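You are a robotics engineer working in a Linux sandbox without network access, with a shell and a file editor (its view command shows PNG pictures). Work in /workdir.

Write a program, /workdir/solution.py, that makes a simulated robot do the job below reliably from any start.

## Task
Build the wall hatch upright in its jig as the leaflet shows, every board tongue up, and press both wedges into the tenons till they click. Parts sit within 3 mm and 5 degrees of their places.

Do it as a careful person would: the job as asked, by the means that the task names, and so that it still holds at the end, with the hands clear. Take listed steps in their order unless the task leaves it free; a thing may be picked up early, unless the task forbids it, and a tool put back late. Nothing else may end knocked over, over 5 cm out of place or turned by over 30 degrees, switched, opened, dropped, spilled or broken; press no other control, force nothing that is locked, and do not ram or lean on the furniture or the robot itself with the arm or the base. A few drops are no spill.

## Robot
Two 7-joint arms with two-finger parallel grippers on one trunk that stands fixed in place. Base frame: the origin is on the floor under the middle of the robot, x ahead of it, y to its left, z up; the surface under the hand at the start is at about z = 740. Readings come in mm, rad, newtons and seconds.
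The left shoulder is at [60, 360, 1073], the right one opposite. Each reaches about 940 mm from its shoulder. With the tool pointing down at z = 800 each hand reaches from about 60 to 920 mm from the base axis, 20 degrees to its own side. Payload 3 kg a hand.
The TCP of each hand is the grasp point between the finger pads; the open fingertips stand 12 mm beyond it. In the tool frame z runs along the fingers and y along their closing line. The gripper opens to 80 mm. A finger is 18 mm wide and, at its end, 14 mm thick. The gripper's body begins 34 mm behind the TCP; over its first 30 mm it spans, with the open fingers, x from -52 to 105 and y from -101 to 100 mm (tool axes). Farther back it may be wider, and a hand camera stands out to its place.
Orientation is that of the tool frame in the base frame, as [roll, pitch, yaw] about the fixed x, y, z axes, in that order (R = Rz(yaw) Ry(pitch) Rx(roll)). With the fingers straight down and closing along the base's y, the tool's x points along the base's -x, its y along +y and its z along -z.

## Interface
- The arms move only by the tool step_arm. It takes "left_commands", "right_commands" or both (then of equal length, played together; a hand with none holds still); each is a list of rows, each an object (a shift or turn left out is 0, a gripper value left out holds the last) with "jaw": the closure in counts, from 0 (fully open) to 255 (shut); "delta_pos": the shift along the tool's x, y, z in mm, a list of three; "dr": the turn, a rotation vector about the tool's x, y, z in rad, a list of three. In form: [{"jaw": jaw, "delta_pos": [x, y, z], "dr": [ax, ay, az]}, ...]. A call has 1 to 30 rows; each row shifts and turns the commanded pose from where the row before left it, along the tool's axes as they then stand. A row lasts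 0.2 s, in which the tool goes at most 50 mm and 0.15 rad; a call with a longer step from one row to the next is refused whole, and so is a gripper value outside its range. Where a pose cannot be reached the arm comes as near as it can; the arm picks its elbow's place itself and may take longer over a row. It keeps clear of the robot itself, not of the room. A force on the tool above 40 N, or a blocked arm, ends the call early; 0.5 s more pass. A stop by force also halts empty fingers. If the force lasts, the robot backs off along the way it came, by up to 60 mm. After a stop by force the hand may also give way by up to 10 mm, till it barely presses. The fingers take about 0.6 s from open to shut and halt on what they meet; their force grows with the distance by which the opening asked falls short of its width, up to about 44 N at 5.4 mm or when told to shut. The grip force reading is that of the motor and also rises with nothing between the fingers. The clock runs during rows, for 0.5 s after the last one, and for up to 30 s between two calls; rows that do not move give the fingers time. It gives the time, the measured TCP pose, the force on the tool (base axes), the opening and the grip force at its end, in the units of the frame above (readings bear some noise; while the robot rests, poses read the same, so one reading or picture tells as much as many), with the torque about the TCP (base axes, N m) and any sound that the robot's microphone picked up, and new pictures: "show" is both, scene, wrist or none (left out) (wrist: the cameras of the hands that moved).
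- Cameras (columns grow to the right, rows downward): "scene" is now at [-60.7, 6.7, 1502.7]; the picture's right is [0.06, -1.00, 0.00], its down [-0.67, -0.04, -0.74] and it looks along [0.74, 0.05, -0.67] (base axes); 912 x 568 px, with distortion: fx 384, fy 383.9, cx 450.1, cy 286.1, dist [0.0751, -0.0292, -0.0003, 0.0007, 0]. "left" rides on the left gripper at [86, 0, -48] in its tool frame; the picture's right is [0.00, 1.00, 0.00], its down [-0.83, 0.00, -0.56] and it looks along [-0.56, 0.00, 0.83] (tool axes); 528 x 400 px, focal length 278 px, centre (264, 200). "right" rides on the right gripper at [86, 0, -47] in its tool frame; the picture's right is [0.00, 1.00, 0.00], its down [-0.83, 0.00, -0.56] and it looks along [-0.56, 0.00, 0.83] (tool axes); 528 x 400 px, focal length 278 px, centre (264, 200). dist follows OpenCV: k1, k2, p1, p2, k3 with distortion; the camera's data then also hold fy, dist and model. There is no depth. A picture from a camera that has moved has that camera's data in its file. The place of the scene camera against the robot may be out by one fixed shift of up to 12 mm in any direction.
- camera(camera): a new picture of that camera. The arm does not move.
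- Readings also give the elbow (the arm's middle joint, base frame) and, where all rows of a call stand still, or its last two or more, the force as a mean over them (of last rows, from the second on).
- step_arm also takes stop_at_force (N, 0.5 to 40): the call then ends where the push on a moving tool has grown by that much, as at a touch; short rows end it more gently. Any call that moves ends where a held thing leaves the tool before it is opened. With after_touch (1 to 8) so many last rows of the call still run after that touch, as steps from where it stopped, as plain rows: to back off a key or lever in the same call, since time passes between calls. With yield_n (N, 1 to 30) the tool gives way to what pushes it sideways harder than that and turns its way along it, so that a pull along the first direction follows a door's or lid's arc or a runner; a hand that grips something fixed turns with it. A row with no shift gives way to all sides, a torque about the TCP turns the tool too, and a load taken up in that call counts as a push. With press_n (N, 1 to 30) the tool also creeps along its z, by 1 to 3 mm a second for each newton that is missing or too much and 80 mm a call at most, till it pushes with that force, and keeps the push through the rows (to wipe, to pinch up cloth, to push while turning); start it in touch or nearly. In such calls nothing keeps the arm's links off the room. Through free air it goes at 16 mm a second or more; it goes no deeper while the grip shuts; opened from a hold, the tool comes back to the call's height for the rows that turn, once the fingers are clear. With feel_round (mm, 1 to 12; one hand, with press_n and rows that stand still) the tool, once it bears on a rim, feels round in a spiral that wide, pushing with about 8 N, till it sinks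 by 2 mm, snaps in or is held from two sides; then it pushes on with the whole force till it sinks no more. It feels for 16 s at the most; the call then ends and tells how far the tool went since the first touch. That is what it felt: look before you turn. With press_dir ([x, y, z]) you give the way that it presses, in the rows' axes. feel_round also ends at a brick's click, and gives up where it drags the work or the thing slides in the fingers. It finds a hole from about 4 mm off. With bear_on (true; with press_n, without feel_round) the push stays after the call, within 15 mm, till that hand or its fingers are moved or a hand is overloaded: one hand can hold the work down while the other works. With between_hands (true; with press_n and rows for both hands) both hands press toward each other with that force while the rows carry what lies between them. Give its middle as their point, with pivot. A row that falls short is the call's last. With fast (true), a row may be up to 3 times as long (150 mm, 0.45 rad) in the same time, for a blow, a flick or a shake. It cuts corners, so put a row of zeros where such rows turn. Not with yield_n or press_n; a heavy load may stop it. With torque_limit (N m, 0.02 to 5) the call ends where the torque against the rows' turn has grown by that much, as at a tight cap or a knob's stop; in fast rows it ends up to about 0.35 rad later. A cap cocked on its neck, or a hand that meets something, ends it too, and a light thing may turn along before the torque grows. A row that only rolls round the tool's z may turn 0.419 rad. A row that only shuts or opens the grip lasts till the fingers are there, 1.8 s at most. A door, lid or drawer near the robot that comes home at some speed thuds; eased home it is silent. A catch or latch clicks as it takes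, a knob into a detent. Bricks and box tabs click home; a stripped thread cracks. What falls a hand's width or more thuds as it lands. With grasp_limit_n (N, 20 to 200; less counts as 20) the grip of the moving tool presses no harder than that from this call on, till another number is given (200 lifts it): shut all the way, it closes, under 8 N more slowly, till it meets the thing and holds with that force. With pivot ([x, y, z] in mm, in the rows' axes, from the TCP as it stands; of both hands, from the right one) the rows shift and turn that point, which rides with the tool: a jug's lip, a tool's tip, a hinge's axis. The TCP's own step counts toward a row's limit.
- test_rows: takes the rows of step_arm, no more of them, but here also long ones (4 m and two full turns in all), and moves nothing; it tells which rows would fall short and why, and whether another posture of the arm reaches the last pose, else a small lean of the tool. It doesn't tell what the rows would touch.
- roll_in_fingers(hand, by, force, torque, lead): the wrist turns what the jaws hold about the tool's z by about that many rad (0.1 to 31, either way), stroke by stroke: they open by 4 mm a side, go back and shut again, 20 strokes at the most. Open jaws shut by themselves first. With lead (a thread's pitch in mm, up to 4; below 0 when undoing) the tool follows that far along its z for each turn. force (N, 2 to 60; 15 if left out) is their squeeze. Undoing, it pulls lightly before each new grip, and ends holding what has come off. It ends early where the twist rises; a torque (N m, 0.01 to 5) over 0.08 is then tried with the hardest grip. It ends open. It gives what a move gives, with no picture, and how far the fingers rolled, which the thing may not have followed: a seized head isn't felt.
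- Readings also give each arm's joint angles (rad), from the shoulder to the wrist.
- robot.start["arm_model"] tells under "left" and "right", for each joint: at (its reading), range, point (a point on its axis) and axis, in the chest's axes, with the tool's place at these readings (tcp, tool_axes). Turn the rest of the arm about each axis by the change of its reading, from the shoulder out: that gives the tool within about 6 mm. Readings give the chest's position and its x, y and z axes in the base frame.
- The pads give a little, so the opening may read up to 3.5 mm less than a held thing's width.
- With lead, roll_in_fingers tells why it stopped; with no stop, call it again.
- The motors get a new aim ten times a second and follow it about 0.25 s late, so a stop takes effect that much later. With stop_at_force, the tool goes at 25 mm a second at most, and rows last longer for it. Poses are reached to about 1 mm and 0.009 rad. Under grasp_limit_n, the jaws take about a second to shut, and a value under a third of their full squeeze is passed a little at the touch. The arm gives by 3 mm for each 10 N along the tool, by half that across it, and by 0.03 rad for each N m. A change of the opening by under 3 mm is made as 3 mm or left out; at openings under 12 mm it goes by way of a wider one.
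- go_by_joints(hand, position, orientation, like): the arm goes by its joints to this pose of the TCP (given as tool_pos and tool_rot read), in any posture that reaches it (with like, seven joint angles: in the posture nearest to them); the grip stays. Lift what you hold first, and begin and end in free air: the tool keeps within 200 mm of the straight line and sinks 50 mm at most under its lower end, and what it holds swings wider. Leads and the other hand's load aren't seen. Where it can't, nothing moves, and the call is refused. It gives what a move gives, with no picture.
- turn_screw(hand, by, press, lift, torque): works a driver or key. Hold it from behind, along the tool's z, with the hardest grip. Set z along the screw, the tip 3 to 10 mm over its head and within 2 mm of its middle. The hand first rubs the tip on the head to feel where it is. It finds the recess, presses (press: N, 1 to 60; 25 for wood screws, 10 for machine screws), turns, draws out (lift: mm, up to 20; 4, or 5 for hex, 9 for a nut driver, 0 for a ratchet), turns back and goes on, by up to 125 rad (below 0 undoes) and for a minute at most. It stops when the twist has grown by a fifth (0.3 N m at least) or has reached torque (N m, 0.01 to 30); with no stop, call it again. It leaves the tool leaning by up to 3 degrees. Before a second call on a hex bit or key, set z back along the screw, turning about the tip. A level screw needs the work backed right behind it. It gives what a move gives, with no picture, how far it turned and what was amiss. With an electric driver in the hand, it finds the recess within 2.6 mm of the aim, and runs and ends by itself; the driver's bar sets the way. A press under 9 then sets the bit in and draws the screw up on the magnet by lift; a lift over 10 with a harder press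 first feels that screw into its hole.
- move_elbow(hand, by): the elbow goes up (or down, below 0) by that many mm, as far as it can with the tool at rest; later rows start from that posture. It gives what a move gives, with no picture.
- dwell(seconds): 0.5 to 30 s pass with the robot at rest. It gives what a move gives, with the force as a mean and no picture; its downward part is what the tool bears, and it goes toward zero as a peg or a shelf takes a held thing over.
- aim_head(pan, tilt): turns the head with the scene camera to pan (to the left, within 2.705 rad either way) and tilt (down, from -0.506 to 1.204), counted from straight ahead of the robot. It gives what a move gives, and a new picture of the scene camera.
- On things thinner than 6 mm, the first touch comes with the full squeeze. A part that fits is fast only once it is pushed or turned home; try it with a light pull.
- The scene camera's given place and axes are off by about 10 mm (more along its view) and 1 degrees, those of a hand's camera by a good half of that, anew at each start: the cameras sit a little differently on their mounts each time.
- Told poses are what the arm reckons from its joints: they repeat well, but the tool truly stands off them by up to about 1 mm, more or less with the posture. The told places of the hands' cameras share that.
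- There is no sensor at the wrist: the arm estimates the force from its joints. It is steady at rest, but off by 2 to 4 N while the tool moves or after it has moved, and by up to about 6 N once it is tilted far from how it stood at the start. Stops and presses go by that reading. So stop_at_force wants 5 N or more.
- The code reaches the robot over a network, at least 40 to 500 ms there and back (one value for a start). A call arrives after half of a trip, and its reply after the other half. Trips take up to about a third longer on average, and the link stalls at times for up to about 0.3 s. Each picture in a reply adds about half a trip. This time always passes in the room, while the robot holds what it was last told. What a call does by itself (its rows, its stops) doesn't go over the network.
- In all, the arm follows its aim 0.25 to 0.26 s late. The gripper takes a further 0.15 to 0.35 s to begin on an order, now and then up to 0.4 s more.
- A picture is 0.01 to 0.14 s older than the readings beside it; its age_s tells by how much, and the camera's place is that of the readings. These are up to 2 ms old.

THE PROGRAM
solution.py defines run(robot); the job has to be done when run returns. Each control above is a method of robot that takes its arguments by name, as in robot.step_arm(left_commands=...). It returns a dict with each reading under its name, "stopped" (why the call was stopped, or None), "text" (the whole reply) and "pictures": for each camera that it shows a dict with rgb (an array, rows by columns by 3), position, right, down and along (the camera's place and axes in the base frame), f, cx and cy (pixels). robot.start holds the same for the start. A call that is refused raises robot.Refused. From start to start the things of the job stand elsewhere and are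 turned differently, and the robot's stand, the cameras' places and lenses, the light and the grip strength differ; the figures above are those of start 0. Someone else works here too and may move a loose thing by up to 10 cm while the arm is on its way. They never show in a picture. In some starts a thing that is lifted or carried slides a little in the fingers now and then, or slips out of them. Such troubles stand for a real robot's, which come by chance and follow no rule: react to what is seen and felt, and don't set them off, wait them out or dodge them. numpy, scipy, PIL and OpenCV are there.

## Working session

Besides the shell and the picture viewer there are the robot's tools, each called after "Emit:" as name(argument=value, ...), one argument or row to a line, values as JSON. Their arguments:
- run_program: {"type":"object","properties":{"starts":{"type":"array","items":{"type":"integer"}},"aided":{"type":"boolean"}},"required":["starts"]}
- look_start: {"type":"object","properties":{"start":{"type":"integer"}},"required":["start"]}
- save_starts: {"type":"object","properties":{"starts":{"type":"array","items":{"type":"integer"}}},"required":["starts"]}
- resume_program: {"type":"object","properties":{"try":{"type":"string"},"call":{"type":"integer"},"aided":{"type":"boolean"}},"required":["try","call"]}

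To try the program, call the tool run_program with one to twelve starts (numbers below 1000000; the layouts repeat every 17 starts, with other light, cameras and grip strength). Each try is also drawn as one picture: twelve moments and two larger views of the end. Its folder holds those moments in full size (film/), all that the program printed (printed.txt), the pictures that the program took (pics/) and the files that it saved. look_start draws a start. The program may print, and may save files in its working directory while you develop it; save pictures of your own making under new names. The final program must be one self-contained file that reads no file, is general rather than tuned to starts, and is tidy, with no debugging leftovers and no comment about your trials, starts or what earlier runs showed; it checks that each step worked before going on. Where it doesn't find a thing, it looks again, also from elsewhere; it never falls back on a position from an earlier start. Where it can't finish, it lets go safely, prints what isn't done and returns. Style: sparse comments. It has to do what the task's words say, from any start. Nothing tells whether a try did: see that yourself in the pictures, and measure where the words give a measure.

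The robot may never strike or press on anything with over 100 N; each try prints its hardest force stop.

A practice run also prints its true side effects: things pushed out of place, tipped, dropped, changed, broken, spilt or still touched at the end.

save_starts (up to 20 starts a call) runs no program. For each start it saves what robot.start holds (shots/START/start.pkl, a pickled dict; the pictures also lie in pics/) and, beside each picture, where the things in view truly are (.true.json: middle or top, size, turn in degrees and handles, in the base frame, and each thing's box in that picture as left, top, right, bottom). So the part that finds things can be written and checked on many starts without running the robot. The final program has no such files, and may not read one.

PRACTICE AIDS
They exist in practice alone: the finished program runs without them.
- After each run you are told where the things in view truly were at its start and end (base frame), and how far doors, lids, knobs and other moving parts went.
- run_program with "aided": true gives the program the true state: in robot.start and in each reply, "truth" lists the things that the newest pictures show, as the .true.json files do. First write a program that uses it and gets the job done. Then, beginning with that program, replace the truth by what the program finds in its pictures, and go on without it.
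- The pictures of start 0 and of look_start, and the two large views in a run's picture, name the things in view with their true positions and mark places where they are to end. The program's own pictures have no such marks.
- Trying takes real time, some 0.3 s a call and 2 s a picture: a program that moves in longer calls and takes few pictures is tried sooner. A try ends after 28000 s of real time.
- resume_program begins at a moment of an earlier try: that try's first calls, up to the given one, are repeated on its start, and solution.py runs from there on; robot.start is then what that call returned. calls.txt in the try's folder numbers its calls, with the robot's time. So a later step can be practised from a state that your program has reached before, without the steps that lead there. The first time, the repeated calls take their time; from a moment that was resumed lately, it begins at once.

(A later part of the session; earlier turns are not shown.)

```bash
cd /workdir && ls && cat build.sh && wc -l src/*.py debug.py && cat src/a_geo.py src/b_parts.py src/c_arm.py
```

```text
K0.pkl
__pycache__
ana.py
ba.pkl
ba1.py
ba2.py
ba3.py
build.sh
data.py
debug.py
ev_pick.pkl
exp1.py
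exp2.py
exp3.py
exp4.py
exp5.py
exp6.py
exp7.py
fake.py
kin.py
lg.sh
lib0.py
lib1.py
lib2.py
meas.py
mont.py
mounts.pkl
mounts2.pkl
pics
runs
shots
show.py
simik.py
solution.py
src
src_bak1
start0
stub.py
t1.py
t10.py
t11.py
t12.py
t13.py
t14.py
t15.py
t16.py
t2.py
t3.py
t4.py
t5.py
t6.py
t7.py
t8.py
t9.py
tools.py
tracks.pkl
v
#!/bin/bash
# build.sh [extra files]: development build; build.sh final: the program alone
cd /workdir
if [ "$1" = final ]; then cat src/[a-z]_*.py > solution.py; else cat src/[a-z]_*.py debug.py "$@" > solution.py; fi
python -m py_compile solution.py; python -m pyflakes solution.py 2>/dev/null | head
  120 src/a_geo.py
  186 src/b_parts.py
  182 src/c_arm.py
  198 src/d_fit.py
  232 src/e_find.py
  240 src/f_plan.py
   57 src/g_move.py
  212 src/h_eyes.py
  245 src/i_job.py
   85 debug.py
 1757 total
"""Builds the wall hatch in its jig: rail, stiles, boards, top rail, wedges.

Poses are 4 x 4 matrices in mm. A box is the matrix that maps the cube [-1, 1]^3 onto it.
"""
import collections
import contextlib
import functools
import itertools

import cv2
import numpy as np
from numpy.linalg import inv, norm
from scipy.spatial.transform import Rotation

RANDOM = np.random.default_rng(0)
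X, Y, Z = np.eye(3)
CORNERS = np.array(list(itertools.product((-1, 1), repeat=3)))


class Trouble(Exception):
    """A step did not work out."""


class Unfinishable(Exception):
    """There is no use in trying on."""


class Lost(Trouble):
    """A part is not where it was thought to be."""

    def __init__(self, thing):
        super().__init__(f'lost track of a {thing.kind.name}')
        self.thing = thing


# ---------------------------------------------------------------- geometry

def frame(position=(0, 0, 0), axes=np.eye(3)):
    T = np.eye(4)
    T[:3, :3], T[:3, 3] = axes, position
    return T


def shift(x=0, y=0, z=0):
    return frame((x, y, z))


def turn(axis, degrees):
    return frame(axes=Rotation.from_rotvec(np.multiply(axis, degrees), degrees=True).as_matrix())


def twist(v):
    return frame(v[:3], Rotation.from_rotvec(v[3:]).as_matrix())


def unit(v):
    return v / (norm(v, axis=-1, keepdims=True) + 1e-9)


def aimed(position, z, y):
    z = unit(np.asarray(z, float))
    x = unit(np.cross(y, z))
    return frame(position, np.column_stack([x, np.cross(z, x), z]))


def carry(T, points):
    return points @ T[:3, :3].T + T[:3, 3]


def rotation_vector(R):
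    sine = np.stack([R[..., 2, 1] - R[..., 1, 2], R[..., 0, 2] - R[..., 2, 0], R[..., 1, 0] - R[..., 0, 1]], -1) / 2
    cosine = (R[..., 0, 0] + R[..., 1, 1] + R[..., 2, 2] - 1) / 2
    return unit(sine) * np.arctan2(norm(sine, axis=-1), cosine)[..., None]


def roll_pitch_yaw(T):
    yaw = np.arctan2(T[1, 0], T[0, 0])
    R = turn(Z, -np.degrees(yaw)) @ T
    return [float(a) for a in (np.arctan2(-R[1, 2], R[1, 1]), np.arctan2(-R[2, 0], R[0, 0]), yaw)]


def box(*spans):
    spans = np.array([s if np.ndim(s) else (-s, s) for s in spans], float)
    return frame(spans.mean(1), np.diag(np.ptp(spans, axis=1) / 2))


def clearance(moving, fixed, most=40.0):
    """Least gap between each set of moving boxes (..., k, 4, 4) and the fixed ones (m, 4, 4)."""
    sets = moving.reshape(-1, *moving.shape[-3:])
    least = np.full(len(sets), float(most))
    middle, half = sets[..., :3, 3], abs(sets[..., :3, :3]).sum(-1)
    for B in fixed:
        n, k = np.nonzero((abs(middle - B[:3, 3]) - half - abs(B[:3, :3]).sum(-1)).max(-1) < least[:, None])
        if not len(n):
            continue
        a, b = sets[n, k, :3, :3], B[:3, :3]
        ua, ub = unit(a.swapaxes(1, 2)), np.broadcast_to(unit(b.T), a.shape)
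        axes = np.concatenate([ua, ub, unit(np.cross(ua[:, :, None], ub[:, None] + 1e-4)).reshape(-1, 9, 3)], 1)
        apart = abs(axes @ (middle[n, k] - B[:3, 3])[..., None])[..., 0]
        np.minimum.at(least, n, (apart - abs(axes @ a).sum(-1) - abs(axes @ b).sum(-1)).max(1))
    return least.reshape(moving.shape[:-3])


def hidden(eye, points, boxes):
    """Which points the boxes hide from the eye."""
    result = np.zeros(len(points), bool)
    for B in inv(boxes):
        start = carry(B, eye)
        way = carry(B, points) - start + 1e-9
        a, b = (-1 - start) / way, (1 - start) / way
        enter, leave = np.minimum(a, b).max(1), np.maximum(a, b).min(1)
        result |= (enter < leave) & (enter < 1) & (enter > 0)
    return result



def depth_in(points, boxes):
    """How deep each point lies in any of the boxes; below zero outside."""
    depths = [((1 - abs(carry(inv(B), points))) * norm(B[:3, :3], axis=0)).min(-1) for B in boxes]
    return np.max([np.full(points.shape[:-1], -np.inf), *depths], 0)

# ---------------------------------------------------------------- shapes

HAND = np.array([box(21, 101, (-62, -34)), box(32, 102, (-128, -62)), box((-52, -20), 24, (-84, -43)),
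                 box((30, 80), 10, (-84, -58)), box((74, 105), 15, (-78, -38)),
                 box(44, 44, (-157, -100)), box((44, 90), 28, (-150, -104))])
FINGER = np.array([box(9, (0, 14), (-10, 12)), shift(0, 15, -19) @ turn(X, 40) @ box(10, 5, 12),
                   box(10.5, (10, 27), (-34, -23))])
EDGE_STEP = 1.5
# Log ratios red / green and green / blue, less those of the bench top, with their tolerances.
BROWN, PALE, GREEN = ((0.135, 0.02), (0.085, 0.07)), ((0.005, 0.015), (0.05, 0.06)), ((-0.19, -0.04), (0.1, 0.06))


def hand_boxes(opening):
    finger = shift(0, opening / 2) @ FINGER
    return np.concatenate([finger, turn(Z, 180) @ finger, HAND])


def block(*spans, bevel=0.0, on='+z', beside='-x+x-y+y'):
    """A convex solid as rows of (normal, offset), bevelled where the faces in on meet those in beside."""
    B = box(*spans)
    faces = {sign + 'xyz'[i]: np.append(s * n, -s * n @ B[:3, 3] - B[i, i])
             for i, n in enumerate((X, Y, Z)) for sign, s in (('-', -1), ('+', 1))}
    return np.array([*faces.values()] + [(faces[a] + faces[b] + [0, 0, 0, bevel]) / 2 ** 0.5
                                         for a in faces for b in faces if bevel and a in on and b in beside])


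def taper(x, y, z, bottom, top):
    """A block that narrows across y, from the width top to the width bottom."""
    slope = (top - bottom) / 2 / (z[1] - z[0])
    flanks = [np.array([0, s, -slope, slope * z[0] - bottom / 2 - s * y]) / np.hypot(1, slope) for s in (-1, 1)]
    return np.vstack([block(x, 1, z)[[0, 1, 4, 5]], flanks])


class Kind:
    """What one sort of thing looks like, the room it takes, where it can be gripped and which marks on it lead the way in."""

    def __init__(self, name, colour, hull, solids, cuts=(), marks=(), flips=(0, 180)):
        self.name, self.colour, self.hull, self.solids, self.cuts = name, colour, np.array(hull), solids, cuts
        self.marks = np.array(marks, float)
        self.flips = [turn(Z, a) for a in flips]
        self.middle, self.size = self.hull[0, :3, 3], 2 * np.diag(self.hull[0])[:3]
        self.length = np.eye(3)[self.size.argmax()]
        self.core = aimed(self.middle, self.length, X + Y / 1e6)
        self.grips, self.widths, self.costs = np.zeros((0, 4, 4)), np.zeros(0), np.zeros(0)
        self.points, self.tangents, self.faces = self.trace_edges()
        scattered = np.concatenate([carry(B, RANDOM.uniform(-0.8, 0.8, (40, 3))) for B in self.hull])
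        self.inside = scattered[self.contains(scattered)]

    def contains(self, points):
        def within(bodies):
            return np.any([(points @ body[:, :3].T < -body[:, 3]).all(-1) for body in bodies], 0)
        return within(self.solids) & ~within(self.cuts) if self.cuts else within(self.solids)

    def trace_edges(self):
        """Points along the edges, with the direction and the two faces' normals at each."""
        planes = np.unique(np.concatenate([*self.solids, *(-cut for cut in self.cuts)]).round(6), axis=0)
        steps, found = (np.arange(-120, 180) + 0.43) * EDGE_STEP, {}
        for a, b in itertools.combinations(planes, 2):
            tangent = np.cross(a[:3], b[:3])
            if norm(tangent) > 0.1:
                tangent = unit(tangent) * np.sign(tangent @ [1, 2, 4])
                dual = inv([a[:3], b[:3], tangent])
                points = dual @ [-a[3], -b[3], 0] + steps[:, None] * tangent
                around = np.array([[-1, -1, 0], [-1, 1, 0], [1, -1, 0], [1, 1, 0]]) @ dual.T * 0.02
                solid = self.contains(points[:, None] + around)
                for point in points[solid[:, 0] & ~solid[:, 3] & (solid[:, 1] == solid[:, 2])]:
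                    found.setdefault((*point.round(2), *tangent.round(2)), (point, tangent, (a[:3], b[:3])))
        return [np.array(column) for column in zip(*found.values())]

    def add_grips(self, face, approach, closing, width, depths, leans, spots=(0,), cost=0.0):
        """Grips from one face: at spots along it, leaning about the closing line, camera to either side."""
        along = np.cross(approach, closing)
        rows = list(itertools.product(enumerate(depths), both(leans), both(spots), (1, -1)))
        grips = np.array([aimed(face + along * spot + approach * depth, approach, closing * side) @ turn(Y, lean)
                          for (_, depth), lean, spot, side in rows])
        costs = np.array([cost + 0.5 * rank + abs(lean) / 100 + (spot / 70) ** 2 for (rank, _), lean, spot, _ in rows])
        free = clearance(grips[:, None] @ HAND, self.hull) > 3.5
        self.grips = np.concatenate([self.grips, grips[free]])
        self.widths = np.append(self.widths, [width] * free.sum())
        self.costs = np.append(self.costs, costs[free])


def both(values):
    return sorted({s * v for v in values for s in (1, -1)})


RAIL_HEIGHT, BOARD_HEIGHT, TONGUE, STILE_BODY = 34, 36, 5.5, 217
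MORTISE_Y, TENON_Y, FOOT, HEAD, JIG_WALL = 116, -4, 30, 34, 25
NOTCHES = range(-125, 126, 50)


def make_rail(name, tongued):
    tongue = (1.75, 94, (RAIL_HEIGHT, RAIL_HEIGHT + TONGUE))
    body = (13, 140, (0, RAIL_HEIGHT))
    cuts = [block(7.4, (y - 10.4, y + 10.4), (-1, 35)) for y in (MORTISE_Y, -MORTISE_Y)]
    marks = [(0, MORTISE_Y, 0), (0, -MORTISE_Y, 0)]
    if tongued:
        kind = Kind(name, BROWN, [box(*body), box(*tongue)], [block(*body), block(*tongue, bevel=1, beside='-x+x')], cuts, marks)
    else:
        kind = Kind(name, BROWN, [box(*body)], [block(*body)], cuts + [block(2.5, 106, (-1, 6))], marks)
    leans, spots, height = (0, 10, 20, 30), (0, 25, 50, 80), RAIL_HEIGHT + TONGUE * tongued
    kind.add_grips(Z * RAIL_HEIGHT, -Z, X, 26, (11, 4), leans, spots)
    kind.add_grips(Z * 0, Z, X, 26, (11,), leans, spots)
    for s in (X, -X):
        kind.add_grips(s * 13 + Z * height / 2, -s, Z, height, (9.5,), leans, spots)
    return kind


def make_stile():
    body, tenon = (13, 17, (0, STILE_BODY)), (7, (TENON_Y - 10, TENON_Y + 10), (-FOOT, STILE_BODY + HEAD))
    top = STILE_BODY + HEAD
    kind = Kind('stile', BROWN, [box(*body), box(*tenon)], [block(*body), block(*tenon, bevel=2, on='-z+z')],
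                [block(6.5, (9.3, 18), (-1, STILE_BODY + 1)), taper(8, TENON_Y, (top - 20, top + 1), 2, 7.2)],
                [(0, TENON_Y, -FOOT)], flips=(0,))
    leans, spots = (0, 10, 20, 35), (0, 25, 50)
    for s in (X, -X):
        kind.add_grips(s * 13 + kind.middle, -s, Y, 34, (10.5, 4), leans, spots)
    for s in (Y, -Y):
        kind.add_grips(s * 17 + kind.middle, -s, X, 26, (14,), leans, spots)
    kind.add_grips(Y * TENON_Y + Z * top, -Z, X, 14, (18,), (0, 10), cost=0.5)
    return kind


def make_board(name, slotted):
    body, tongue = (6, 102, (0, BOARD_HEIGHT)), (1.75, 102, (BOARD_HEIGHT, BOARD_HEIGHT + TONGUE))
    solids = [block(*body, bevel=1.5, on='-z+z', beside='-x+x'), block(*tongue, bevel=1, beside='-x+x')]
    kind = Kind(name, BROWN if slotted else PALE, [box(*body), box(*tongue)], solids,
                [block(2.5, 103, (-1, 6))] + [block(7, 38, (12, 24))] * slotted, [(0, 102, 0), (0, -102, 0)])
    height = BOARD_HEIGHT + TONGUE
    spots = (0, 6, 12, 18, 25, 40)
    kind.add_grips(Z * BOARD_HEIGHT, -Z, X, 12, (9,), (0, 10, 15, 20), spots)
    kind.add_grips(Z * BOARD_HEIGHT, -Z, X, 12, (18,), (0, 5, 10), spots, cost=0.2)
    kind.add_grips(Z * BOARD_HEIGHT, -Z, X, 12, (9,), (0, 20), (80,))
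    kind.add_grips(Z * 0, Z, X, 12, (12,), (0, 20), (0, 40, 80))
    for s in (X, -X):
        kind.add_grips(s * 6 + Z * height / 2, -s, Z, height, (-1.5, -4), (0, 20), (0, 40, 65, 88))
    return kind


def make_wedge():
    kind = Kind('wedge', BROWN, [box(6.5, 4, (0, 38))], [taper(6.5, 0, (0, 38), 2, 8)], marks=[(0, 0, 0)])
    kind.add_grips(Z * 38, -Z, X, 13, (0,), (0, 10, 20))
    return kind


def make_jig():
    walls = [(x, y, (0, JIG_WALL)) for x in ((13.3, 31.7), (-31.7, -13.3)) for y in ((50, 130), (-130, -50))]
    stops = [(19.4, y, (0, 20)) for y in ((141.2, 153.2), (-153.2, -141.2))]
    plate = (49.7, 164.4, (-12, 0))
    return Kind('jig', GREEN, [box(*plate)] + [box(*b) for b in walls + stops],
                [block(*plate, bevel=1)] + [block(*b, bevel=1.5) for b in walls + stops])


def make_holder():
    blocks = [(15.3, 58.3, (0, 5)), (15.3, 44.3, (0, 18.8))]
    return Kind('wedge holder', GREEN, [box(*b) for b in blocks], [block(*b) for b in blocks])


def make_rack():
    strips, ends = ((60, 80), (-80, -60)), [-143.5, *(x + side for x in NOTCHES for side in (-6.7, 6.7)), 143.5]
    blocks = [(143.5, y, (0, 8)) for y in strips] + [(10, 60, (0, 6))]
    blocks += [(x, y, (0, 18.3)) for x in zip(ends[::2], ends[1::2]) for y in strips]
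    return Kind('board rack', GREEN, [box(*b) for b in blocks], [block(*b) for b in blocks])


JIG, HOLDER, RACK, STILE, WEDGE = make_jig(), make_holder(), make_rack(), make_stile(), make_wedge()
TONGUED_RAIL, GROOVED_RAIL = make_rail('tongued rail', True), make_rail('grooved rail', False)
PALE_BOARD, SLOTTED_BOARD = make_board('pale board', False), make_board('slotted board', True)
PARTS = collections.Counter({TONGUED_RAIL: 1, STILE: 2, PALE_BOARD: 5, SLOTTED_BOARD: 1, GROOVED_RAIL: 1, WEDGE: 2})
NESTS = {RACK: [((PALE_BOARD, SLOTTED_BOARD), shift(x, 0, 8)) for x in NOTCHES],
         HOLDER: [((WEDGE,), shift(0, y, 6)) for y in (25, -25)]}


class Thing:
    def __init__(self, kind, pose):
        self.kind, self.pose = kind, pose

    @property
    def boxes(self):
        return self.pose @ self.kind.hull

    @property
    def middle(self):
        return carry(self.pose, self.kind.middle)


# ---------------------------------------------------------------- arms

REST = np.array([0.2, 0.5, 0.0, 1.7, 0.0, 1.0, -0.8])
STIFF = np.array([0.5, 1.0, 0.7, 0.3, 0.25, 0.3, 0.05])
STRETCHED = 0.52


class Chain:
    """Kinematics and rough shape of one arm."""

    def __init__(self, start, name):
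        model = start['arm_model'][name]
        chest = frame(start['chest position'], np.transpose(start['chest axes']))
        self.side = 1 if name == 'left' else -1
        self.zero = np.array(model['at'])
        self.low, self.high = np.transpose(model['range']).copy()
        self.low[3] = STRETCHED
        self.points = p = carry(chest, np.array(model['point']))
        self.axes = a = unit(np.array(model['axis']) @ chest[:3, :3].T)
        self.tool = chest @ aimed(model['tcp'], model['tool_axes'][2], model['tool_axes'][1])
        self.screws = np.zeros((7, 4, 4))
        self.screws[:, :3, :3] = np.cross(np.eye(3), a[:, None])
        self.screws[:, :3, 3] = np.cross(p, a)
        elbow_axis, wrist_axis = (v * np.sign(v @ Y) * -self.side for v in (a[3], a[5]))
        forearm = aimed(p[5], a[4] * np.sign(a[4] @ (p[5] - p[3])), wrist_axis)
        wrist = aimed(p[5], self.tool[:3, 2], wrist_axis)
        out = np.sign(wrist[:3, 0] @ (p[6] - p[5]))
        self.links = np.array([aimed(p[1], p[3] - p[1], elbow_axis) @ box(75, 110, (0, 390)),
                               forearm @ box(62, 62, (-400, -150)), forearm @ box(55, (-50, 125), (-190, 48)),
                               wrist @ box(sorted([-48 * out, 132 * out]), (-44, 50), (-82, 51))])
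        self.link_joints = [2, 4, 4, 5]
        self.stock = np.clip(RANDOM.normal(REST, [0.6, 0.45, 0.5, 0.6, 1.6, 0.6, 1.8], (40000, 7)), self.low, self.high)
        self.stock_keys = self.key(self.reach(self.stock))

    @staticmethod
    def key(T):
        return np.concatenate([T[:, :3, 3] / 250, T[:, :3, 0] * 0.7, T[:, :3, 2] * 1.3], 1).astype(np.float32)

    def frames(self, q):
        angle = (q - self.zero)[..., None, None]
        steps = np.eye(4) + np.sin(angle) * self.screws + (1 - np.cos(angle)) * (self.screws @ self.screws)
        for i in range(1, 7):
            steps[..., i, :, :] = steps[..., i - 1, :, :] @ steps[..., i, :, :]
        return steps

    def reach(self, q):
        return self.frames(q)[..., 6, :, :] @ self.tool

    def boxes(self, q, on_tool, tool=None):
        frames = self.frames(q)
        tool = frames[..., 6, :, :] @ self.tool if tool is None else tool
        return np.concatenate([tool[..., None, :, :] @ on_tool, frames[..., self.link_joints, :, :] @ self.links], -3)

    def strain(self, q):
        room = np.minimum(q - self.low, self.high - q)
        return ((q - REST) ** 2 @ STIFF) * 0.3 + (np.maximum(0.35 - room, 0) ** 2).sum(-1) * 12

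    def solve(self, goals, q, rounds, ease=0.0):
        """Least-motion inverse kinematics, as the arm does it; with ease it also relaxes the posture."""
        for i in range(rounds + 1):
            frames = self.frames(q)
            tool = frames[:, 6] @ self.tool
            error = np.concatenate([goals[:, :3, 3] - tool[:, :3, 3],
                                    300 * rotation_vector(goals[:, :3, :3] @ tool[:, :3, :3].swapaxes(1, 2))], 1)
            if i == rounds:
                return q, norm(error, axis=1) < 0.5
            axes = (frames[..., :3, :3] @ self.axes[..., None])[..., 0]
            arms = tool[:, None, :3, 3] - (frames[..., :3, :3] @ self.points[..., None])[..., 0] - frames[..., :3, 3]
            J = np.concatenate([np.cross(axes, arms), 300 * axes], 2)
            wish = (REST - q) * STIFF + 3 * (np.maximum(self.low + 0.35 - q, 0) - np.maximum(q + 0.35 - self.high, 0))
            wish = wish * (ease if i < rounds - 5 else 0)
            rest = error[..., None] - J.swapaxes(1, 2) @ wish[..., None]
            step = wish + (J @ np.linalg.solve(J.swapaxes(1, 2) @ J + 10 * np.eye(6), rest))[..., 0]
            q = np.clip(q + step / np.maximum(1, abs(step).max(1, keepdims=True) / 0.4), self.low, self.high)

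    def postures(self, goals, seeds=4):
        """A few relaxed postures for each tool pose: (n, seeds, 7), and which of them reach it."""
        nearness = 2 * self.key(goals) @ self.stock_keys.T - (self.stock_keys ** 2).sum(1)
        q = self.stock[np.argpartition(-nearness, seeds, axis=1)[:, :seeds]].reshape(-1, 7)
        q, good = self.solve(np.repeat(goals, seeds, 0), q, 22, ease=0.25)
        return q.reshape(-1, seeds, 7), good.reshape(-1, seeds)

    def within_reach(self, T):
        shoulder, elbow, wrist = self.points[[1, 3, 5]]
        length = norm(elbow - shoulder) + norm(wrist - elbow)
        at_tool, seen = carry(inv(self.tool), wrist), (inv(T) @ np.append(shoulder, 1))[..., :3]
        return np.hypot(norm(seen[..., :2], axis=-1) - norm(at_tool[:2]), seen[..., 2] - at_tool[2]) < length


class Arm(Chain):
    """One arm's state and its plain moves."""

    def __init__(self, robot, name):
        super().__init__(robot.start, name)
        self.robot, self.name = robot, name
        self.load = self.grip = self.other = None
        self.read(robot.start)
        self.aim, self.heard = self.pose, ''
        self.picture, self.bench_tint = robot.start['pictures'][name], 0.0
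        self.mount = inv(self.pose) @ told_pose(self.picture)

    def read(self, reply):
        position, angles, joints, self.width = (reply[f'{self.name}_{key}']
                                                for key in ('tool_pos', 'tool_rot', 'joint angles', 'width'))
        self.q, self.pose = np.array(joints), frame(position, Rotation.from_euler('xyz', angles).as_matrix())
        if self.load:
            self.load.pose = self.pose @ inv(self.grip)

    def hold(self, thing):
        self.load, self.grip = thing, inv(thing.pose) @ self.pose

    @property
    def on_tool(self):
        hand = hand_boxes(self.width)
        return np.concatenate([hand, inv(self.grip) @ self.load.kind.hull]) if self.load else hand

    @property
    def body(self):
        return self.boxes(self.q, hand_boxes(self.width), self.pose)

    def view_from(self, tool, opening):
        """What the camera would have before it at a tool pose."""
        blockers = np.concatenate([tool @ hand_boxes(opening)[:2 * len(FINGER)], self.other.body])
        return View(self.picture, tool @ self.mount, blockers, self.bench_tint)

    def shoot(self):
        self.picture = self.take_in(self.robot.camera(camera=self.name))['pictures'][self.name]
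        return self.view_from(self.pose, self.width)

    def take_in(self, reply):
        self.heard += str(reply.get('heard', ''))
        for arm in (self, self.other):
            arm.read(reply)
        for arm in (self, self.other):
            if arm.load and arm.width < 2:
                lost, arm.load = arm.load, None
                raise Lost(lost)
        return reply

    def call(self, control, aim, **arguments):
        """Makes a move; tells whether it went all the way."""
        reply = control(**arguments)
        arrived = not reply['stopped'] and not any('out of reach' in key for key in reply)
        self.read(reply)
        self.aim = aim if arrived else self.pose
        self.take_in(reply)
        if 'left the tool' in str(reply['stopped']):
            self.take_in(self.robot.dwell(seconds=0.6))
        return arrived

    def step(self, aim, rows, **options):
        return self.call(self.robot.step_arm, aim, **{f'{self.name}_commands': rows}, **options)

    def slide(self, goal, stride=25, **options):
        """A straight move of the tool."""
        start = self.aim
        way, spin = (goal - start)[:3, 3], rotation_vector(start[:3, :3].T @ goal[:3, :3])
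        n = min(29, int(1 + max(norm(way) / stride, norm(spin) / 0.1)))
        axes = start[:3, :3] @ Rotation.from_rotvec(np.arange(n)[:, None] * spin / n).as_matrix()
        return self.step(goal, [{'delta_pos': (way @ a / n).tolist(), 'dr': (spin / n).tolist()} for a in axes] + [{}], **options)

    def feel_in(self, down):
        self.step(self.aim, [{}] * 3, press_n=10, feel_round=3, press_dir=(down @ self.aim[:3, :3]).tolist())
        self.aim = self.pose

    def jaws(self, opening):
        self.step(self.aim, [{'jaw': round(255 * (1 - min(opening, 80) / 80))}])

    def swing(self, q, pose):
        """Goes to a nearby posture by the joints or, where the robot refuses that, by short straight moves."""
        try:
            arrived = self.call(self.robot.go_by_joints, pose, hand=self.name, position=pose[:3, 3].tolist(),
                                orientation=roll_pitch_yaw(pose), like=q.tolist())
        except self.robot.Refused:
            arrived = all(self.slide(stop) for stop in [*self.reach(np.linspace(self.q, q, 7)[1:-1]), pose])
        if not arrived:
            raise Trouble(f'the {self.name} arm was stopped on its way')


def told_pose(picture):
    return aimed(picture['position'], picture['along'], picture['down'])
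```

```bash
cd /workdir && cat src/d_fit.py src/e_find.py
```

```text
# ---------------------------------------------------------------- fitting shapes to pictures

CONTRASTS = np.float32([[0.33, 1.5, 0], [0.33, -1.5, 0.7], [0.33, 0, -0.7]])


Outline = collections.namedtuple('Outline', 'points pixels normals pixels_per_mm lengthwise rim')


class View:
    """One picture and the camera's pose for it."""

    def __init__(self, picture, pose, blockers, bench_tint=0.0):
        self.pose, self.blockers, self.rgb, self.bench_tint = pose, blockers, picture['rgb'], bench_tint
        self.focal, self.centre = picture['f'], np.array([picture['cx'], picture['cy']]) - 0.5
        self.size = np.array(self.rgb.shape[1::-1])

    def smooth(self):
        return cv2.GaussianBlur(self.rgb.astype(np.float32), (0, 0), 0.6) + 20

    def tints(self):
        return -np.diff(np.log(cv2.GaussianBlur(self.smooth, (0, 0), 0.8)))

    def tints_at(self, points):
        """The tints, against the bench's, where some points lie in the picture, and which of them lie in it."""
        pixels, shown = self.project(points)
        return self.tints[tuple(np.int32(pixels.clip(0, self.size - 1) + 0.5).T[::-1])] - self.bench_tint, shown

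    def project(self, points):
        seen = carry(inv(self.pose), points)
        pixels = seen[..., :2] / np.maximum(seen[..., 2:], 1) * self.focal + self.centre
        return pixels, (seen[..., 2] > 12) & (abs(pixels - self.size / 2) < self.size / 2 - 3).all(-1)

    def rays(self, pixels):
        return np.append((pixels - self.centre) / self.focal, np.ones_like(pixels[..., :1]), -1) @ self.pose[:3, :3].T

    def outline(self, thing, others, spacing=5.0):
        """The edge points of a thing that this view should show."""
        kind, eye = thing.kind, self.pose[:3, 3]
        points = carry(thing.pose, kind.points)
        pixels, shown = self.project(points)
        steps = self.project(points + EDGE_STEP * kind.tangents @ thing.pose[:3, :3].T)[0] - pixels
        n = np.nonzero(shown & (np.diff(np.cumsum(norm(steps, axis=1) * shown) // spacing, prepend=0) > 0))[0]
        toward = unit(carry(inv(thing.pose), eye) - kind.points[n])
        n = n[~kind.contains(kind.points[n, None] + toward[:, None] * np.geomspace(0.3, 200, 22)[:, None]).any(1)]
        blockers = np.concatenate([self.blockers] + [t.boxes for t in others if t is not thing])
        n = n[~hidden(eye, points[n] + 2 * unit(eye - points[n]), blockers)]
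        normals, depths = unit(steps[n, ::-1] * [1, -1]), (points[n] - eye) @ self.pose[:3, 2]
        slopes = np.column_stack([normals * self.focal, -(normals * (pixels[n] - self.centre)).sum(1)]) / depths[:, None]
        rim = (kind.faces[n] @ carry(inv(thing.pose), eye) < (kind.faces[n] @ kind.points[n, :, None])[..., 0]).any(1)
        return Outline(points[n], pixels[n], normals, slopes @ self.pose[:3, :3].T, abs(kind.tangents[n] @ kind.length) > 0.9, rim)

    def edges_near(self, pixels, normals, reach):
        """Offsets along the normals and strengths of the few clearest edges."""
        offsets = np.arange(-2 * reach - 2, 2 * reach + 3) / 2
        across = pixels[:, None] + offsets[:, None] * normals[:, None]
        profiles = sum(sample(self.smooth, across + k * normals[:, None, ::-1] * [1, -1]) for k in (-3, -1.5, 0, 1.5, 3))
        slope = norm((profiles[:, 2:] - profiles[:, :-2]) / cv2.blur(profiles, (13, 1))[:, 1:-1] @ CONTRASTS, axis=2)
        before, here, after = slope[:, :-2], slope[:, 1:-1], slope[:, 2:]
        places = offsets[2:-2] + 0.25 * (after - before) / np.maximum(2 * here - before - after, 1e-6)
        strengths = edge_strength(here) * ((here > before) & (here >= after))
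        best = np.argsort(-strengths, axis=1)[:, :2 + reach // 4]
        return np.take_along_axis(places.clip(-99, 99), best, 1), np.take_along_axis(strengths, best, 1)


def matches(tints, colour):
    return (abs(tints - colour[0]) < colour[1]).all(-1)


def sample(image, pixels):
    return cv2.remap(image, pixels.astype(np.float32), None, cv2.INTER_LINEAR, borderMode=cv2.BORDER_REPLICATE)


def edge_strength(slope):
    excess = np.maximum(slope - 0.012, 0)
    return excess / (excess + 0.05)


class Doubt:
    """An unknown move shared by some things or views: its spread in mm and degrees, in a frame for each."""

    def __init__(self, spread, *owners):
        self.spread = np.append(np.broadcast_to(spread[0], 3), np.radians(np.broadcast_to(spread[1], 3)))
        self.frames = dict(owners)


MISS, HIT, BLUR = 0.35, 5.0, 0.7


def agreement(moves, places, strengths, blur):
    """How likely each edge found in the picture is the expected one, and the gaps to them."""
    gaps = places - moves[..., None]
    return HIT * BLUR / blur * strengths * np.exp(-0.5 * (gaps / blur) ** 2), gaps


def settle(J, places, strengths, at, tries):
    """The best values of the unknowns, in units of their spreads, where J tells how they move the edges from at."""
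    J, places, strengths = (v.astype(np.float32) for v in (J, places, strengths))
    reach = np.float32(abs(places[strengths > 0]).max(initial=1))
    wide = BLUR + np.minimum(norm(J, axis=1), reach / 2)[:, None] / 4

    def merit(z, blur, rows=slice(None)):
        odds = agreement((z - at).astype(np.float32) @ J[rows].T, places[rows], strengths[rows], blur[rows])[0]
        return np.log(MISS + odds.sum(-1)).mean(-1) * len(J) / 4 - 0.5 * (z ** 2).sum(-1)

    z = at[None]
    if tries > 1:
        drawn = RANDOM.normal(size=(60 * tries, len(at))) * RANDOM.uniform(0.2, 1.3, (60 * tries, 1))
        z = np.vstack([at, drawn[np.argsort(-merit(drawn, wide, slice(0, None, 1 + len(J) // 250)))[:tries]]])
    for share in np.linspace(1, -0.4, 14).clip(0):
        blur = BLUR * (wide / BLUR) ** np.float32(share)
        odds, gaps = agreement((z - at).astype(np.float32) @ J.T, places, strengths, blur)
        weights = odds / (MISS + odds.sum(-1, keepdims=True)) / (2 * blur ** 2)
        normal = (J.T * weights.sum(-1)[:, None]) @ J + np.eye(len(at))
        z = z + np.linalg.solve(normal, ((weights * gaps).sum(-1) @ J - z)[..., None])[..., 0]
    return z[merit(z, np.full_like(wide, BLUR)).argmax()]


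def motion(points, owner, doubts):
    """How points that ride with an owner move for each unknown: (points, 3, unknowns)."""
    moves = np.zeros((len(points), 3, len(doubts), 6))
    for i, doubt in enumerate(doubts):
        if owner in doubt.frames:
            axes, origin = doubt.frames[owner][:3, :3], doubt.frames[owner][:3, 3]
            moves[:, :, i, :3], moves[:, :, i, 3:] = axes, np.cross(axes.T, (points - origin)[:, None]).swapaxes(1, 2)
            moves[:, :, i] *= doubt.spread
    return moves.reshape(len(points), 3, 6 * len(doubts))


def sensitivity(view, thing, line, doubts):
    """How many pixels each point of an outline moves for each unknown."""
    return (line.pixels_per_mm[:, None] @ (motion(line.points, thing, doubts) - motion(line.points, view, doubts)))[:, 0]


def wobble(view):
    """Doubt about where the arm held the camera."""
    return Doubt((0.8, 0.15), (view, view.pose))


def information(view, things, doubts, others):
    """What a picture from there should tell about the unknowns."""
    doubts = doubts + [wobble(view)]
    H = np.diag([0.0] * 6 * (len(doubts) - 1) + [1.0] * 6)
    for thing in things:
        line = view.outline(thing, others, 10)
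        J = sensitivity(view, thing, line, doubts) / np.hypot(1.2, 0.6 * norm(line.pixels_per_mm, axis=1))[:, None]
        H += (J.T * np.where(line.rim, 1, 0.3)) @ J
    return H[:-6, :-6] - H[:-6, -6:] @ inv(H[-6:, -6:]) @ H[-6:, :-6]


def fit(views, things, doubts, others, tries=24):
    """Moves things and views within their doubts, so that the things' edges fall on those in the pictures."""
    before = {owner: owner.pose for doubt in doubts for owner in doubt.frames}
    z = np.zeros(6 * len(doubts))
    for reach in (36, 6, 3):
        lines = [(view, thing, view.outline(thing, {*things, *others}, 9 if reach > 6 else 5)) for view in views for thing in things]
        lines = [row for row in lines if len(row[2].points)]
        if not lines:
            return
        J = np.concatenate([sensitivity(*row, doubts) for row in lines])
        near = int(min(reach, 3 + 2.5 * np.percentile(norm(J, axis=1), 90)))
        places, strengths = map(np.concatenate, zip(*(view.edges_near(line.pixels, line.normals, near) for view, _, line in lines)))
        z = settle(J, places, strengths, z, tries if reach > 6 else 1)
        for owner, pose in before.items():
            owner.pose = pose
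        for doubt, values in zip(doubts, z.reshape(-1, 6)):
            for owner, F in doubt.frames.items():
                owner.pose = F @ twist(values * doubt.spread) @ inv(F) @ owner.pose


class Evidence(collections.namedtuple('Evidence', 'odds long_edges short_edges colour')):
    @property
    def speaks_against(self):
        return self.long_edges < 0.33 or self.short_edges < 0.22 or self.colour < 0.75

    @property
    def convinces(self):
        return self.odds > 10 and not self.speaks_against


def evidence(views, thing, others):
    """The log odds that the pictures show a thing, and the shares of its edges and colour that show; nan where out of sight."""
    odds, long_edges, short_edges, colour = 0.0, [], [], []
    body = carry(thing.pose, thing.kind.inside)
    for view in views:
        line = view.outline(thing, others)
        if len(line.points):
            places, strengths = view.edges_near(line.pixels, line.normals, 3)
            odds += np.log(MISS + agreement(np.zeros(len(places)), places, strengths, BLUR)[0].sum(1)).sum()
            hits = (strengths * np.exp(-0.5 * places ** 2)).max(1)
            long_edges.extend(hits[line.lengthwise & line.rim])
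            short_edges.extend(hits[~line.lengthwise & line.rim])
            tints, shown = view.tints_at(body)
            shown &= ~hidden(view.pose[:3, 3], body, np.concatenate([view.blockers] + [t.boxes for t in others if t is not thing]))
            colour.extend(matches(tints[shown], thing.kind.colour))
    return Evidence(odds, *(np.mean(values) if len(values) > 7 else np.nan for values in (long_edges, short_edges, colour)))


# ---------------------------------------------------------------- finding things

BINS = 12
OUTLOOKS = unit(RANDOM.normal(size=(300, 3)))


@functools.lru_cache(24)
def edge_strengths(view):
    """How clear an edge is near each pixel, for each direction."""
    logs = np.log(view.smooth) @ CONTRASTS
    gx, gy = cv2.Sobel(logs, -1, 1, 0, scale=1 / 8), cv2.Sobel(logs, -1, 0, 1, scale=1 / 8)
    y, x = np.mgrid[-5:6, -5:6]
    maps = []
    for angle in np.arange(BINS) * np.pi / BINS:
        c, s = np.float32([np.cos(angle), np.sin(angle)])
        along, across = x * c + y * s, y * c - x * s
        streak = np.exp(-along ** 2 / 14 - across ** 2 / 0.4)
        a, b = (cv2.filter2D(g, -1, streak / streak.sum()) for g in (gx, gy))
        slope, crosswise = (np.sqrt(g ** 2 @ np.ones(3, np.float32)) for g in (b * c - a * s, a * c + b * s))
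        ridge = slope >= cv2.dilate(slope, np.uint8((abs(along) < 0.6) & (abs(across) < 1.5)))
        maps.append(cv2.GaussianBlur(cv2.dilate(edge_strength(slope - 1.5 * crosswise) * ridge, np.ones((3, 3))), (0, 0), 0.7))
    return np.uint8(np.array(maps) * 255)


class Clues:
    """The edges of one colour that a picture shows beside the known things."""

    def __init__(self, view, colour, known):
        self.view, eye = view, view.pose[:3, 3]
        rows, columns = np.mgrid[1:view.size[1]:3, 1:view.size[0]:3]
        far = eye + 1000 * view.rays(np.stack([columns, rows], -1).reshape(-1, 2))
        free = np.uint8(~hidden(eye, far, np.concatenate([view.blockers, known]))).reshape(rows.shape)
        free = cv2.erode(cv2.resize(free, view.size, interpolation=cv2.INTER_NEAREST), np.ones((5, 5)))
        coloured = cv2.dilate(cv2.medianBlur(np.uint8(matches(view.tints - view.bench_tint, colour)), 3), np.ones((7, 7)))
        odds = np.int8(50 * np.log(MISS + np.linspace(0, 3, 256)))
        self.odds = np.pad(odds[edge_strengths(view) * coloured] * np.int8(free), ((0, 0), (1, 1), (1, 1)))
        grey = np.uint8(np.clip(110 * np.log(view.smooth[..., 1] / 27), 0, 255))
        ends = cv2.createLineSegmentDetector().detect(grey)[0]
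        ends = np.zeros((0, 2, 2)) if ends is None else ends.reshape(-1, 2, 2)
        useful = sample(free * coloured, np.linspace(ends[:, 0], ends[:, 1], 9)).mean(0) > 0.4 if len(ends) else False
        self.segments = unit(view.rays(ends[useful & (norm(ends[:, 0] - ends[:, 1], axis=1) > 15)]))
        self.planes = unit(np.cross(self.segments[:, 0], self.segments[:, 1]))

    def look_up(self, poses, points, tangents):
        """The log odds of edges at some points, for each of many poses."""
        view = self.view
        lens = np.array([[view.focal, 0, view.centre[0] + 1.5], [0, view.focal, view.centre[1] + 1.5], [0, 0, 1]])
        P = np.float32(lens @ (inv(view.pose) @ poses)[:, :3]).swapaxes(0, 1)
        (u, v, w), (du, dv, dw) = P[..., :3] @ np.float32(points.T) + P[..., 3:], P[..., :3] @ np.float32(tangents.T)
        u, v = u / w.clip(1), v / w.clip(1)
        bins = np.int32(np.arctan2(dv - v * dw, du - u * dw) * (BINS / np.pi) + BINS + 0.5) % BINS
        return self.odds[bins, np.int32(v.clip(0, view.size[1] + 1)), np.int32(u.clip(0, view.size[0] + 1))] / np.float32(50)


@functools.cache
def sketch(kind):
    """A few of a kind's edge points, with the short edges well represented, and how well each shows from each side."""

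    def showing(n, ways):
        facing = (kind.faces[n] @ ways.T > 0).all(1).T
        return ~kind.contains(kind.points[n, None] + ways[:, None, None] * np.geomspace(0.3, 200, 14)[:, None]).any(2) * (1 - 0.7 * facing)

    lengthwise = abs(kind.tangents @ kind.length) > 0.9
    weights = showing(slice(None), OUTLOOKS[:30]).mean(0) ** 2 * np.where(lengthwise, 2 / lengthwise.sum(), 1 / (~lengthwise).sum())
    n = np.searchsorted(np.cumsum(weights), (np.arange(160) + 0.5) / 160 * weights.sum())
    return kind.points[n], kind.tangents[n], np.float32(showing(n, OUTLOOKS))


def likeness(clues, kind, poses):
    points, tangents, showing = sketch(kind)
    total = np.zeros(len(poses))
    for clue, n in itertools.product(clues, np.array_split(np.arange(len(poses)), 1 + len(poses) // 1000)):
        toward = ((clue.view.pose[:3, 3] - poses[n, :3, 3])[:, None] @ poses[n, :3, :3])[:, 0] - kind.middle
        total[n] += (clue.look_up(poses[n], points, tangents) * showing[(toward @ OUTLOOKS.T).argmax(1)]).sum(1)
    return total


def straight_edges(clues, region, longest):
    """Frames, z along the edge, on the straight edges that several pictures show within a box."""
    lines = [np.zeros((0, 2, 3))]
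    for a, b in itertools.permutations(clues, 2):
        i, j = np.nonzero(abs(a.planes @ b.planes.T) < 0.985)
        eye, other_eye, planes = a.view.pose[:3, 3], b.view.pose[:3, 3], b.planes[j, None]
        ends = eye + (planes @ (other_eye - eye) / ((a.segments[i] * planes).sum(2) + 1e-9))[..., None] * a.segments[i]
        sides = (np.cross(b.segments[j], (ends.mean(1) - other_eye)[:, None]) * planes).sum(2)
        lengths = norm(ends[:, 0] - ends[:, 1], axis=1)
        lines.append(ends[(sides[:, 0] > 0) & (sides[:, 1] < 0) & (depth_in(ends, [region]) > 0).all(1)
                          & (lengths > 0.1 * longest + 10) & (lengths < longest + 8)])
    lines = np.concatenate(lines)
    middles, ways = lines.mean(1), lines[:, 1] - lines[:, 0]
    stretched = np.zeros((len(lines), 4, 4))
    stretched[:, :3, 2], stretched[:, :3, 3], stretched[:, 3, 3] = ways, middles, 1
    merit = sum(clue.look_up(stretched, np.linspace(-Z, Z, 16) * 0.55, np.tile(Z, (16, 1))).mean(1) for clue in clues)
    merit, ways, found = merit * norm(ways, axis=1) ** 0.5, unit(ways), []
    while len(found) < 120 and merit.max(initial=0) > 0:
        i = merit.argmax()
        found.append(aimed(middles[i], ways[i], np.cross(Z + 1e-3, ways[i])))
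        merit[(norm(np.cross(lines - middles[i], ways[i]), axis=2).max(1) < 2) & (norm(middles - middles[i], axis=1) < longest / 2)] = 0
    return np.reshape(found, (-1, 4, 4))


def along_edges(kind, lines):
    """Poses that lay one of the kind's long edges on one of the lines."""
    across = np.cross(X, kind.length)
    corners = [aimed(carry(kind.hull[0], a * X + b * across), c * kind.length, X)
               for a in (1, -1) for b in (1, -1) for c in (1, -1)[:3 - len(kind.flips)]]
    rolls = np.array([turn(Z, roll) for roll in range(0, 360, 15)])
    return (lines[:, None, None] @ rolls[:, None] @ inv(corners)).reshape(-1, 4, 4)


def leeway(kind, mm):
    """Spreads of shift and turn, in the part's axes, that move its edges by about so much."""
    return mm, np.degrees(mm / np.where(kind.length, 20, kind.size.max() / 2))


def shaken(kind, poses, mm, count=50):
    """Each pose and some others near it."""
    draws = RANDOM.normal(size=(2, len(poses), count, 3)) * np.linspace(0, 1.3, count)[:, None]
    shifts, turns = (draw * spread for draw, spread in zip(draws, leeway(kind, mm)))
    moves = np.tile(np.eye(4), (len(poses), count, 1, 1))
    moves[..., :3, 3] = shifts
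    moves[..., :3, :3] = Rotation.from_rotvec(turns.reshape(-1, 3), degrees=True).as_matrix().reshape(-1, count, 3, 3)
    return poses[:, None] @ frame(kind.middle) @ moves @ frame(-kind.middle)


def best_guesses(clues, kind, poses, ground=None, count=4):
    """Thins out and improves rough poses of a kind down to a few; with ground, to those that rest on these boxes."""

    def best_of(choices, keep):
        flat = choices.reshape(-1, 4, 4)
        merit = np.full(len(flat), -np.inf)
        n = slice(None) if ground is None else abs(clearance(flat[:, None] @ kind.hull[:1], ground, 20.0) - 2.5) < 6.5
        merit[n] = likeness(clues, kind, flat[n])
        merit = merit.reshape(choices.shape[:2])
        poses, merit, kept = choices[np.arange(len(choices)), merit.argmax(1)], merit.max(1), []
        marks = (poses @ kind.hull[0])[:, :3] @ [[1, -1, 1], [1, -1, -1], [1, -1, 1], [1, 1, 1]]
        while len(kept) < keep and merit.max() > -np.inf:
            kept.append(merit.argmax())
            merit[norm(marks - marks[kept[-1]], axis=1).max(1) < 5] = -np.inf
        return poses[kept]

    slides = np.array([frame(kind.length * d) for d in np.arange(-40, 41) * kind.size.max() / 90])
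    poses = best_of(poses[:, None], 25 * count) if len(poses) else poses
    for mm, keep in ((1.8, 6), (1.2, 3), (0.7, 1)):
        if len(poses):
            poses = best_of(poses[:, None] @ slides, 2 * keep * count)
            poses = best_of(shaken(kind, poses, mm), keep * count)
    return poses


def refit(views, thing, others, mm=1.5):
    fit(views, [thing], [Doubt(leeway(thing.kind, mm), (thing, thing.pose @ frame(thing.kind.middle)))], others, tries=6)


def gap_between(thing, pose):
    """How far a thing's corners are from where they would be at another pose."""
    corners = carry(thing.kind.hull[0], CORNERS)
    return min(norm(carry(thing.pose @ flip, corners) - carry(pose, corners), axis=1).max() for flip in thing.kind.flips)


def identify(views, guess, kinds, others):
    """The best reading of a guess: as any look-alike kind, either way round."""
    readings = []
    for kind, half_turn in itertools.product(kinds, [np.eye(4)] + [turn(axis, 180) for axis in (X, Y, Z)]):
        if kind.colour == guess.kind.colour and sorted(kind.size)[:2] == sorted(guess.kind.size)[:2]:
            thing = Thing(kind, guess.pose @ guess.kind.core @ half_turn @ inv(kind.core))
            if not any(t.kind is kind and gap_between(t, thing.pose) < 5 for t in readings):
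                readings.append(thing)
    for thing in readings:
        refit(views, thing, others)
    return max(readings, key=lambda thing: evidence(views, thing, others).odds)


def find_part(views, kinds, known, bench, region):
    """The likeliest part of one of the kinds in the pictures, besides the known things."""
    taken, guesses = np.concatenate([t.boxes for t in known]), []
    for colour in {kind.colour for kind in kinds}:
        clues = [Clues(view, colour, taken) for view in views]
        for kind in (kind for kind in kinds if kind.colour == colour):
            seeds = along_edges(kind, straight_edges(clues, region, kind.size.max()))
            guesses += [Thing(kind, pose) for pose in best_guesses(clues, kind, seeds, [bench, *taken])]
    for guess in guesses:
        refit(views, guess, known)
    verdicts = {guess: evidence(views, guess, known) for guess in guesses}
    for guess in sorted(guesses, key=lambda guess: -verdicts[guess].odds):
        if verdicts[guess].colour > 0.7 and verdicts[guess].odds > 0:
            thing = identify(views, guess, kinds, known)
            if evidence(views, thing, known).convinces:
                return thing
    return None


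CELL = 4


def bench_grid(height):
    return np.stack([*np.mgrid[400:1250:CELL, -800:800:CELL], np.full((213, 400), height)], -1)


def from_above(views, colour, height):
    """For each cell of a level grid over the bench, how many views show the colour there, and how many show the cell."""
    grid = bench_grid(height)
    coloured, shown = np.zeros((2, *grid.shape[:2]), np.float32)
    for view in views:
        tints, inside = view.tints_at(grid.reshape(-1, 3))
        coloured += (inside & matches(tints, colour)).reshape(shown.shape)
        shown += inside.reshape(shown.shape)
    return coloured, shown


def bench_tint(view, table):
    tints, shown = view.tints_at(bench_grid(table)[50:150, 75:-75].reshape(-1, 3))
    return view.bench_tint + np.median(tints[shown], 0) if shown.any() else view.bench_tint


def find_fixture(views, kind, known, table):
    """A rough pose for a green fixture, by its footprint."""
    grid, foot = bench_grid(table + 14), carry(kind.hull[0], -Z)[2]
    green, shown = from_above(views, GREEN, table + 14)
    green = green / shown.clip(1) * (depth_in(grid - Z * 10, [B for t in known for B in t.boxes]) < -25)
    offsets = np.stack([*np.mgrid[-50:51, -50:51] * CELL, np.full((101, 101), foot + 4)], -1)
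    best, pose = 0, None
    for yaw in range(-88, 90, 4):
        depth = depth_in(carry(turn(Z, -yaw), offsets), kind.hull[:3] @ np.diag([1, 1, 100, 1]))
        template = (depth > 0) - 0.5 * ((depth < -8) & (depth > -25))
        score = cv2.filter2D(np.float32(green), -1, template / (depth > 0).sum(), borderType=cv2.BORDER_CONSTANT)
        if score.max() > best:
            x, y, _ = grid.reshape(-1, 3)[score.argmax()]
            best, pose = score.max(), shift(x, y, table - foot) @ turn(Z, yaw)
    return Thing(kind, pose) if best > 0.2 else None
```

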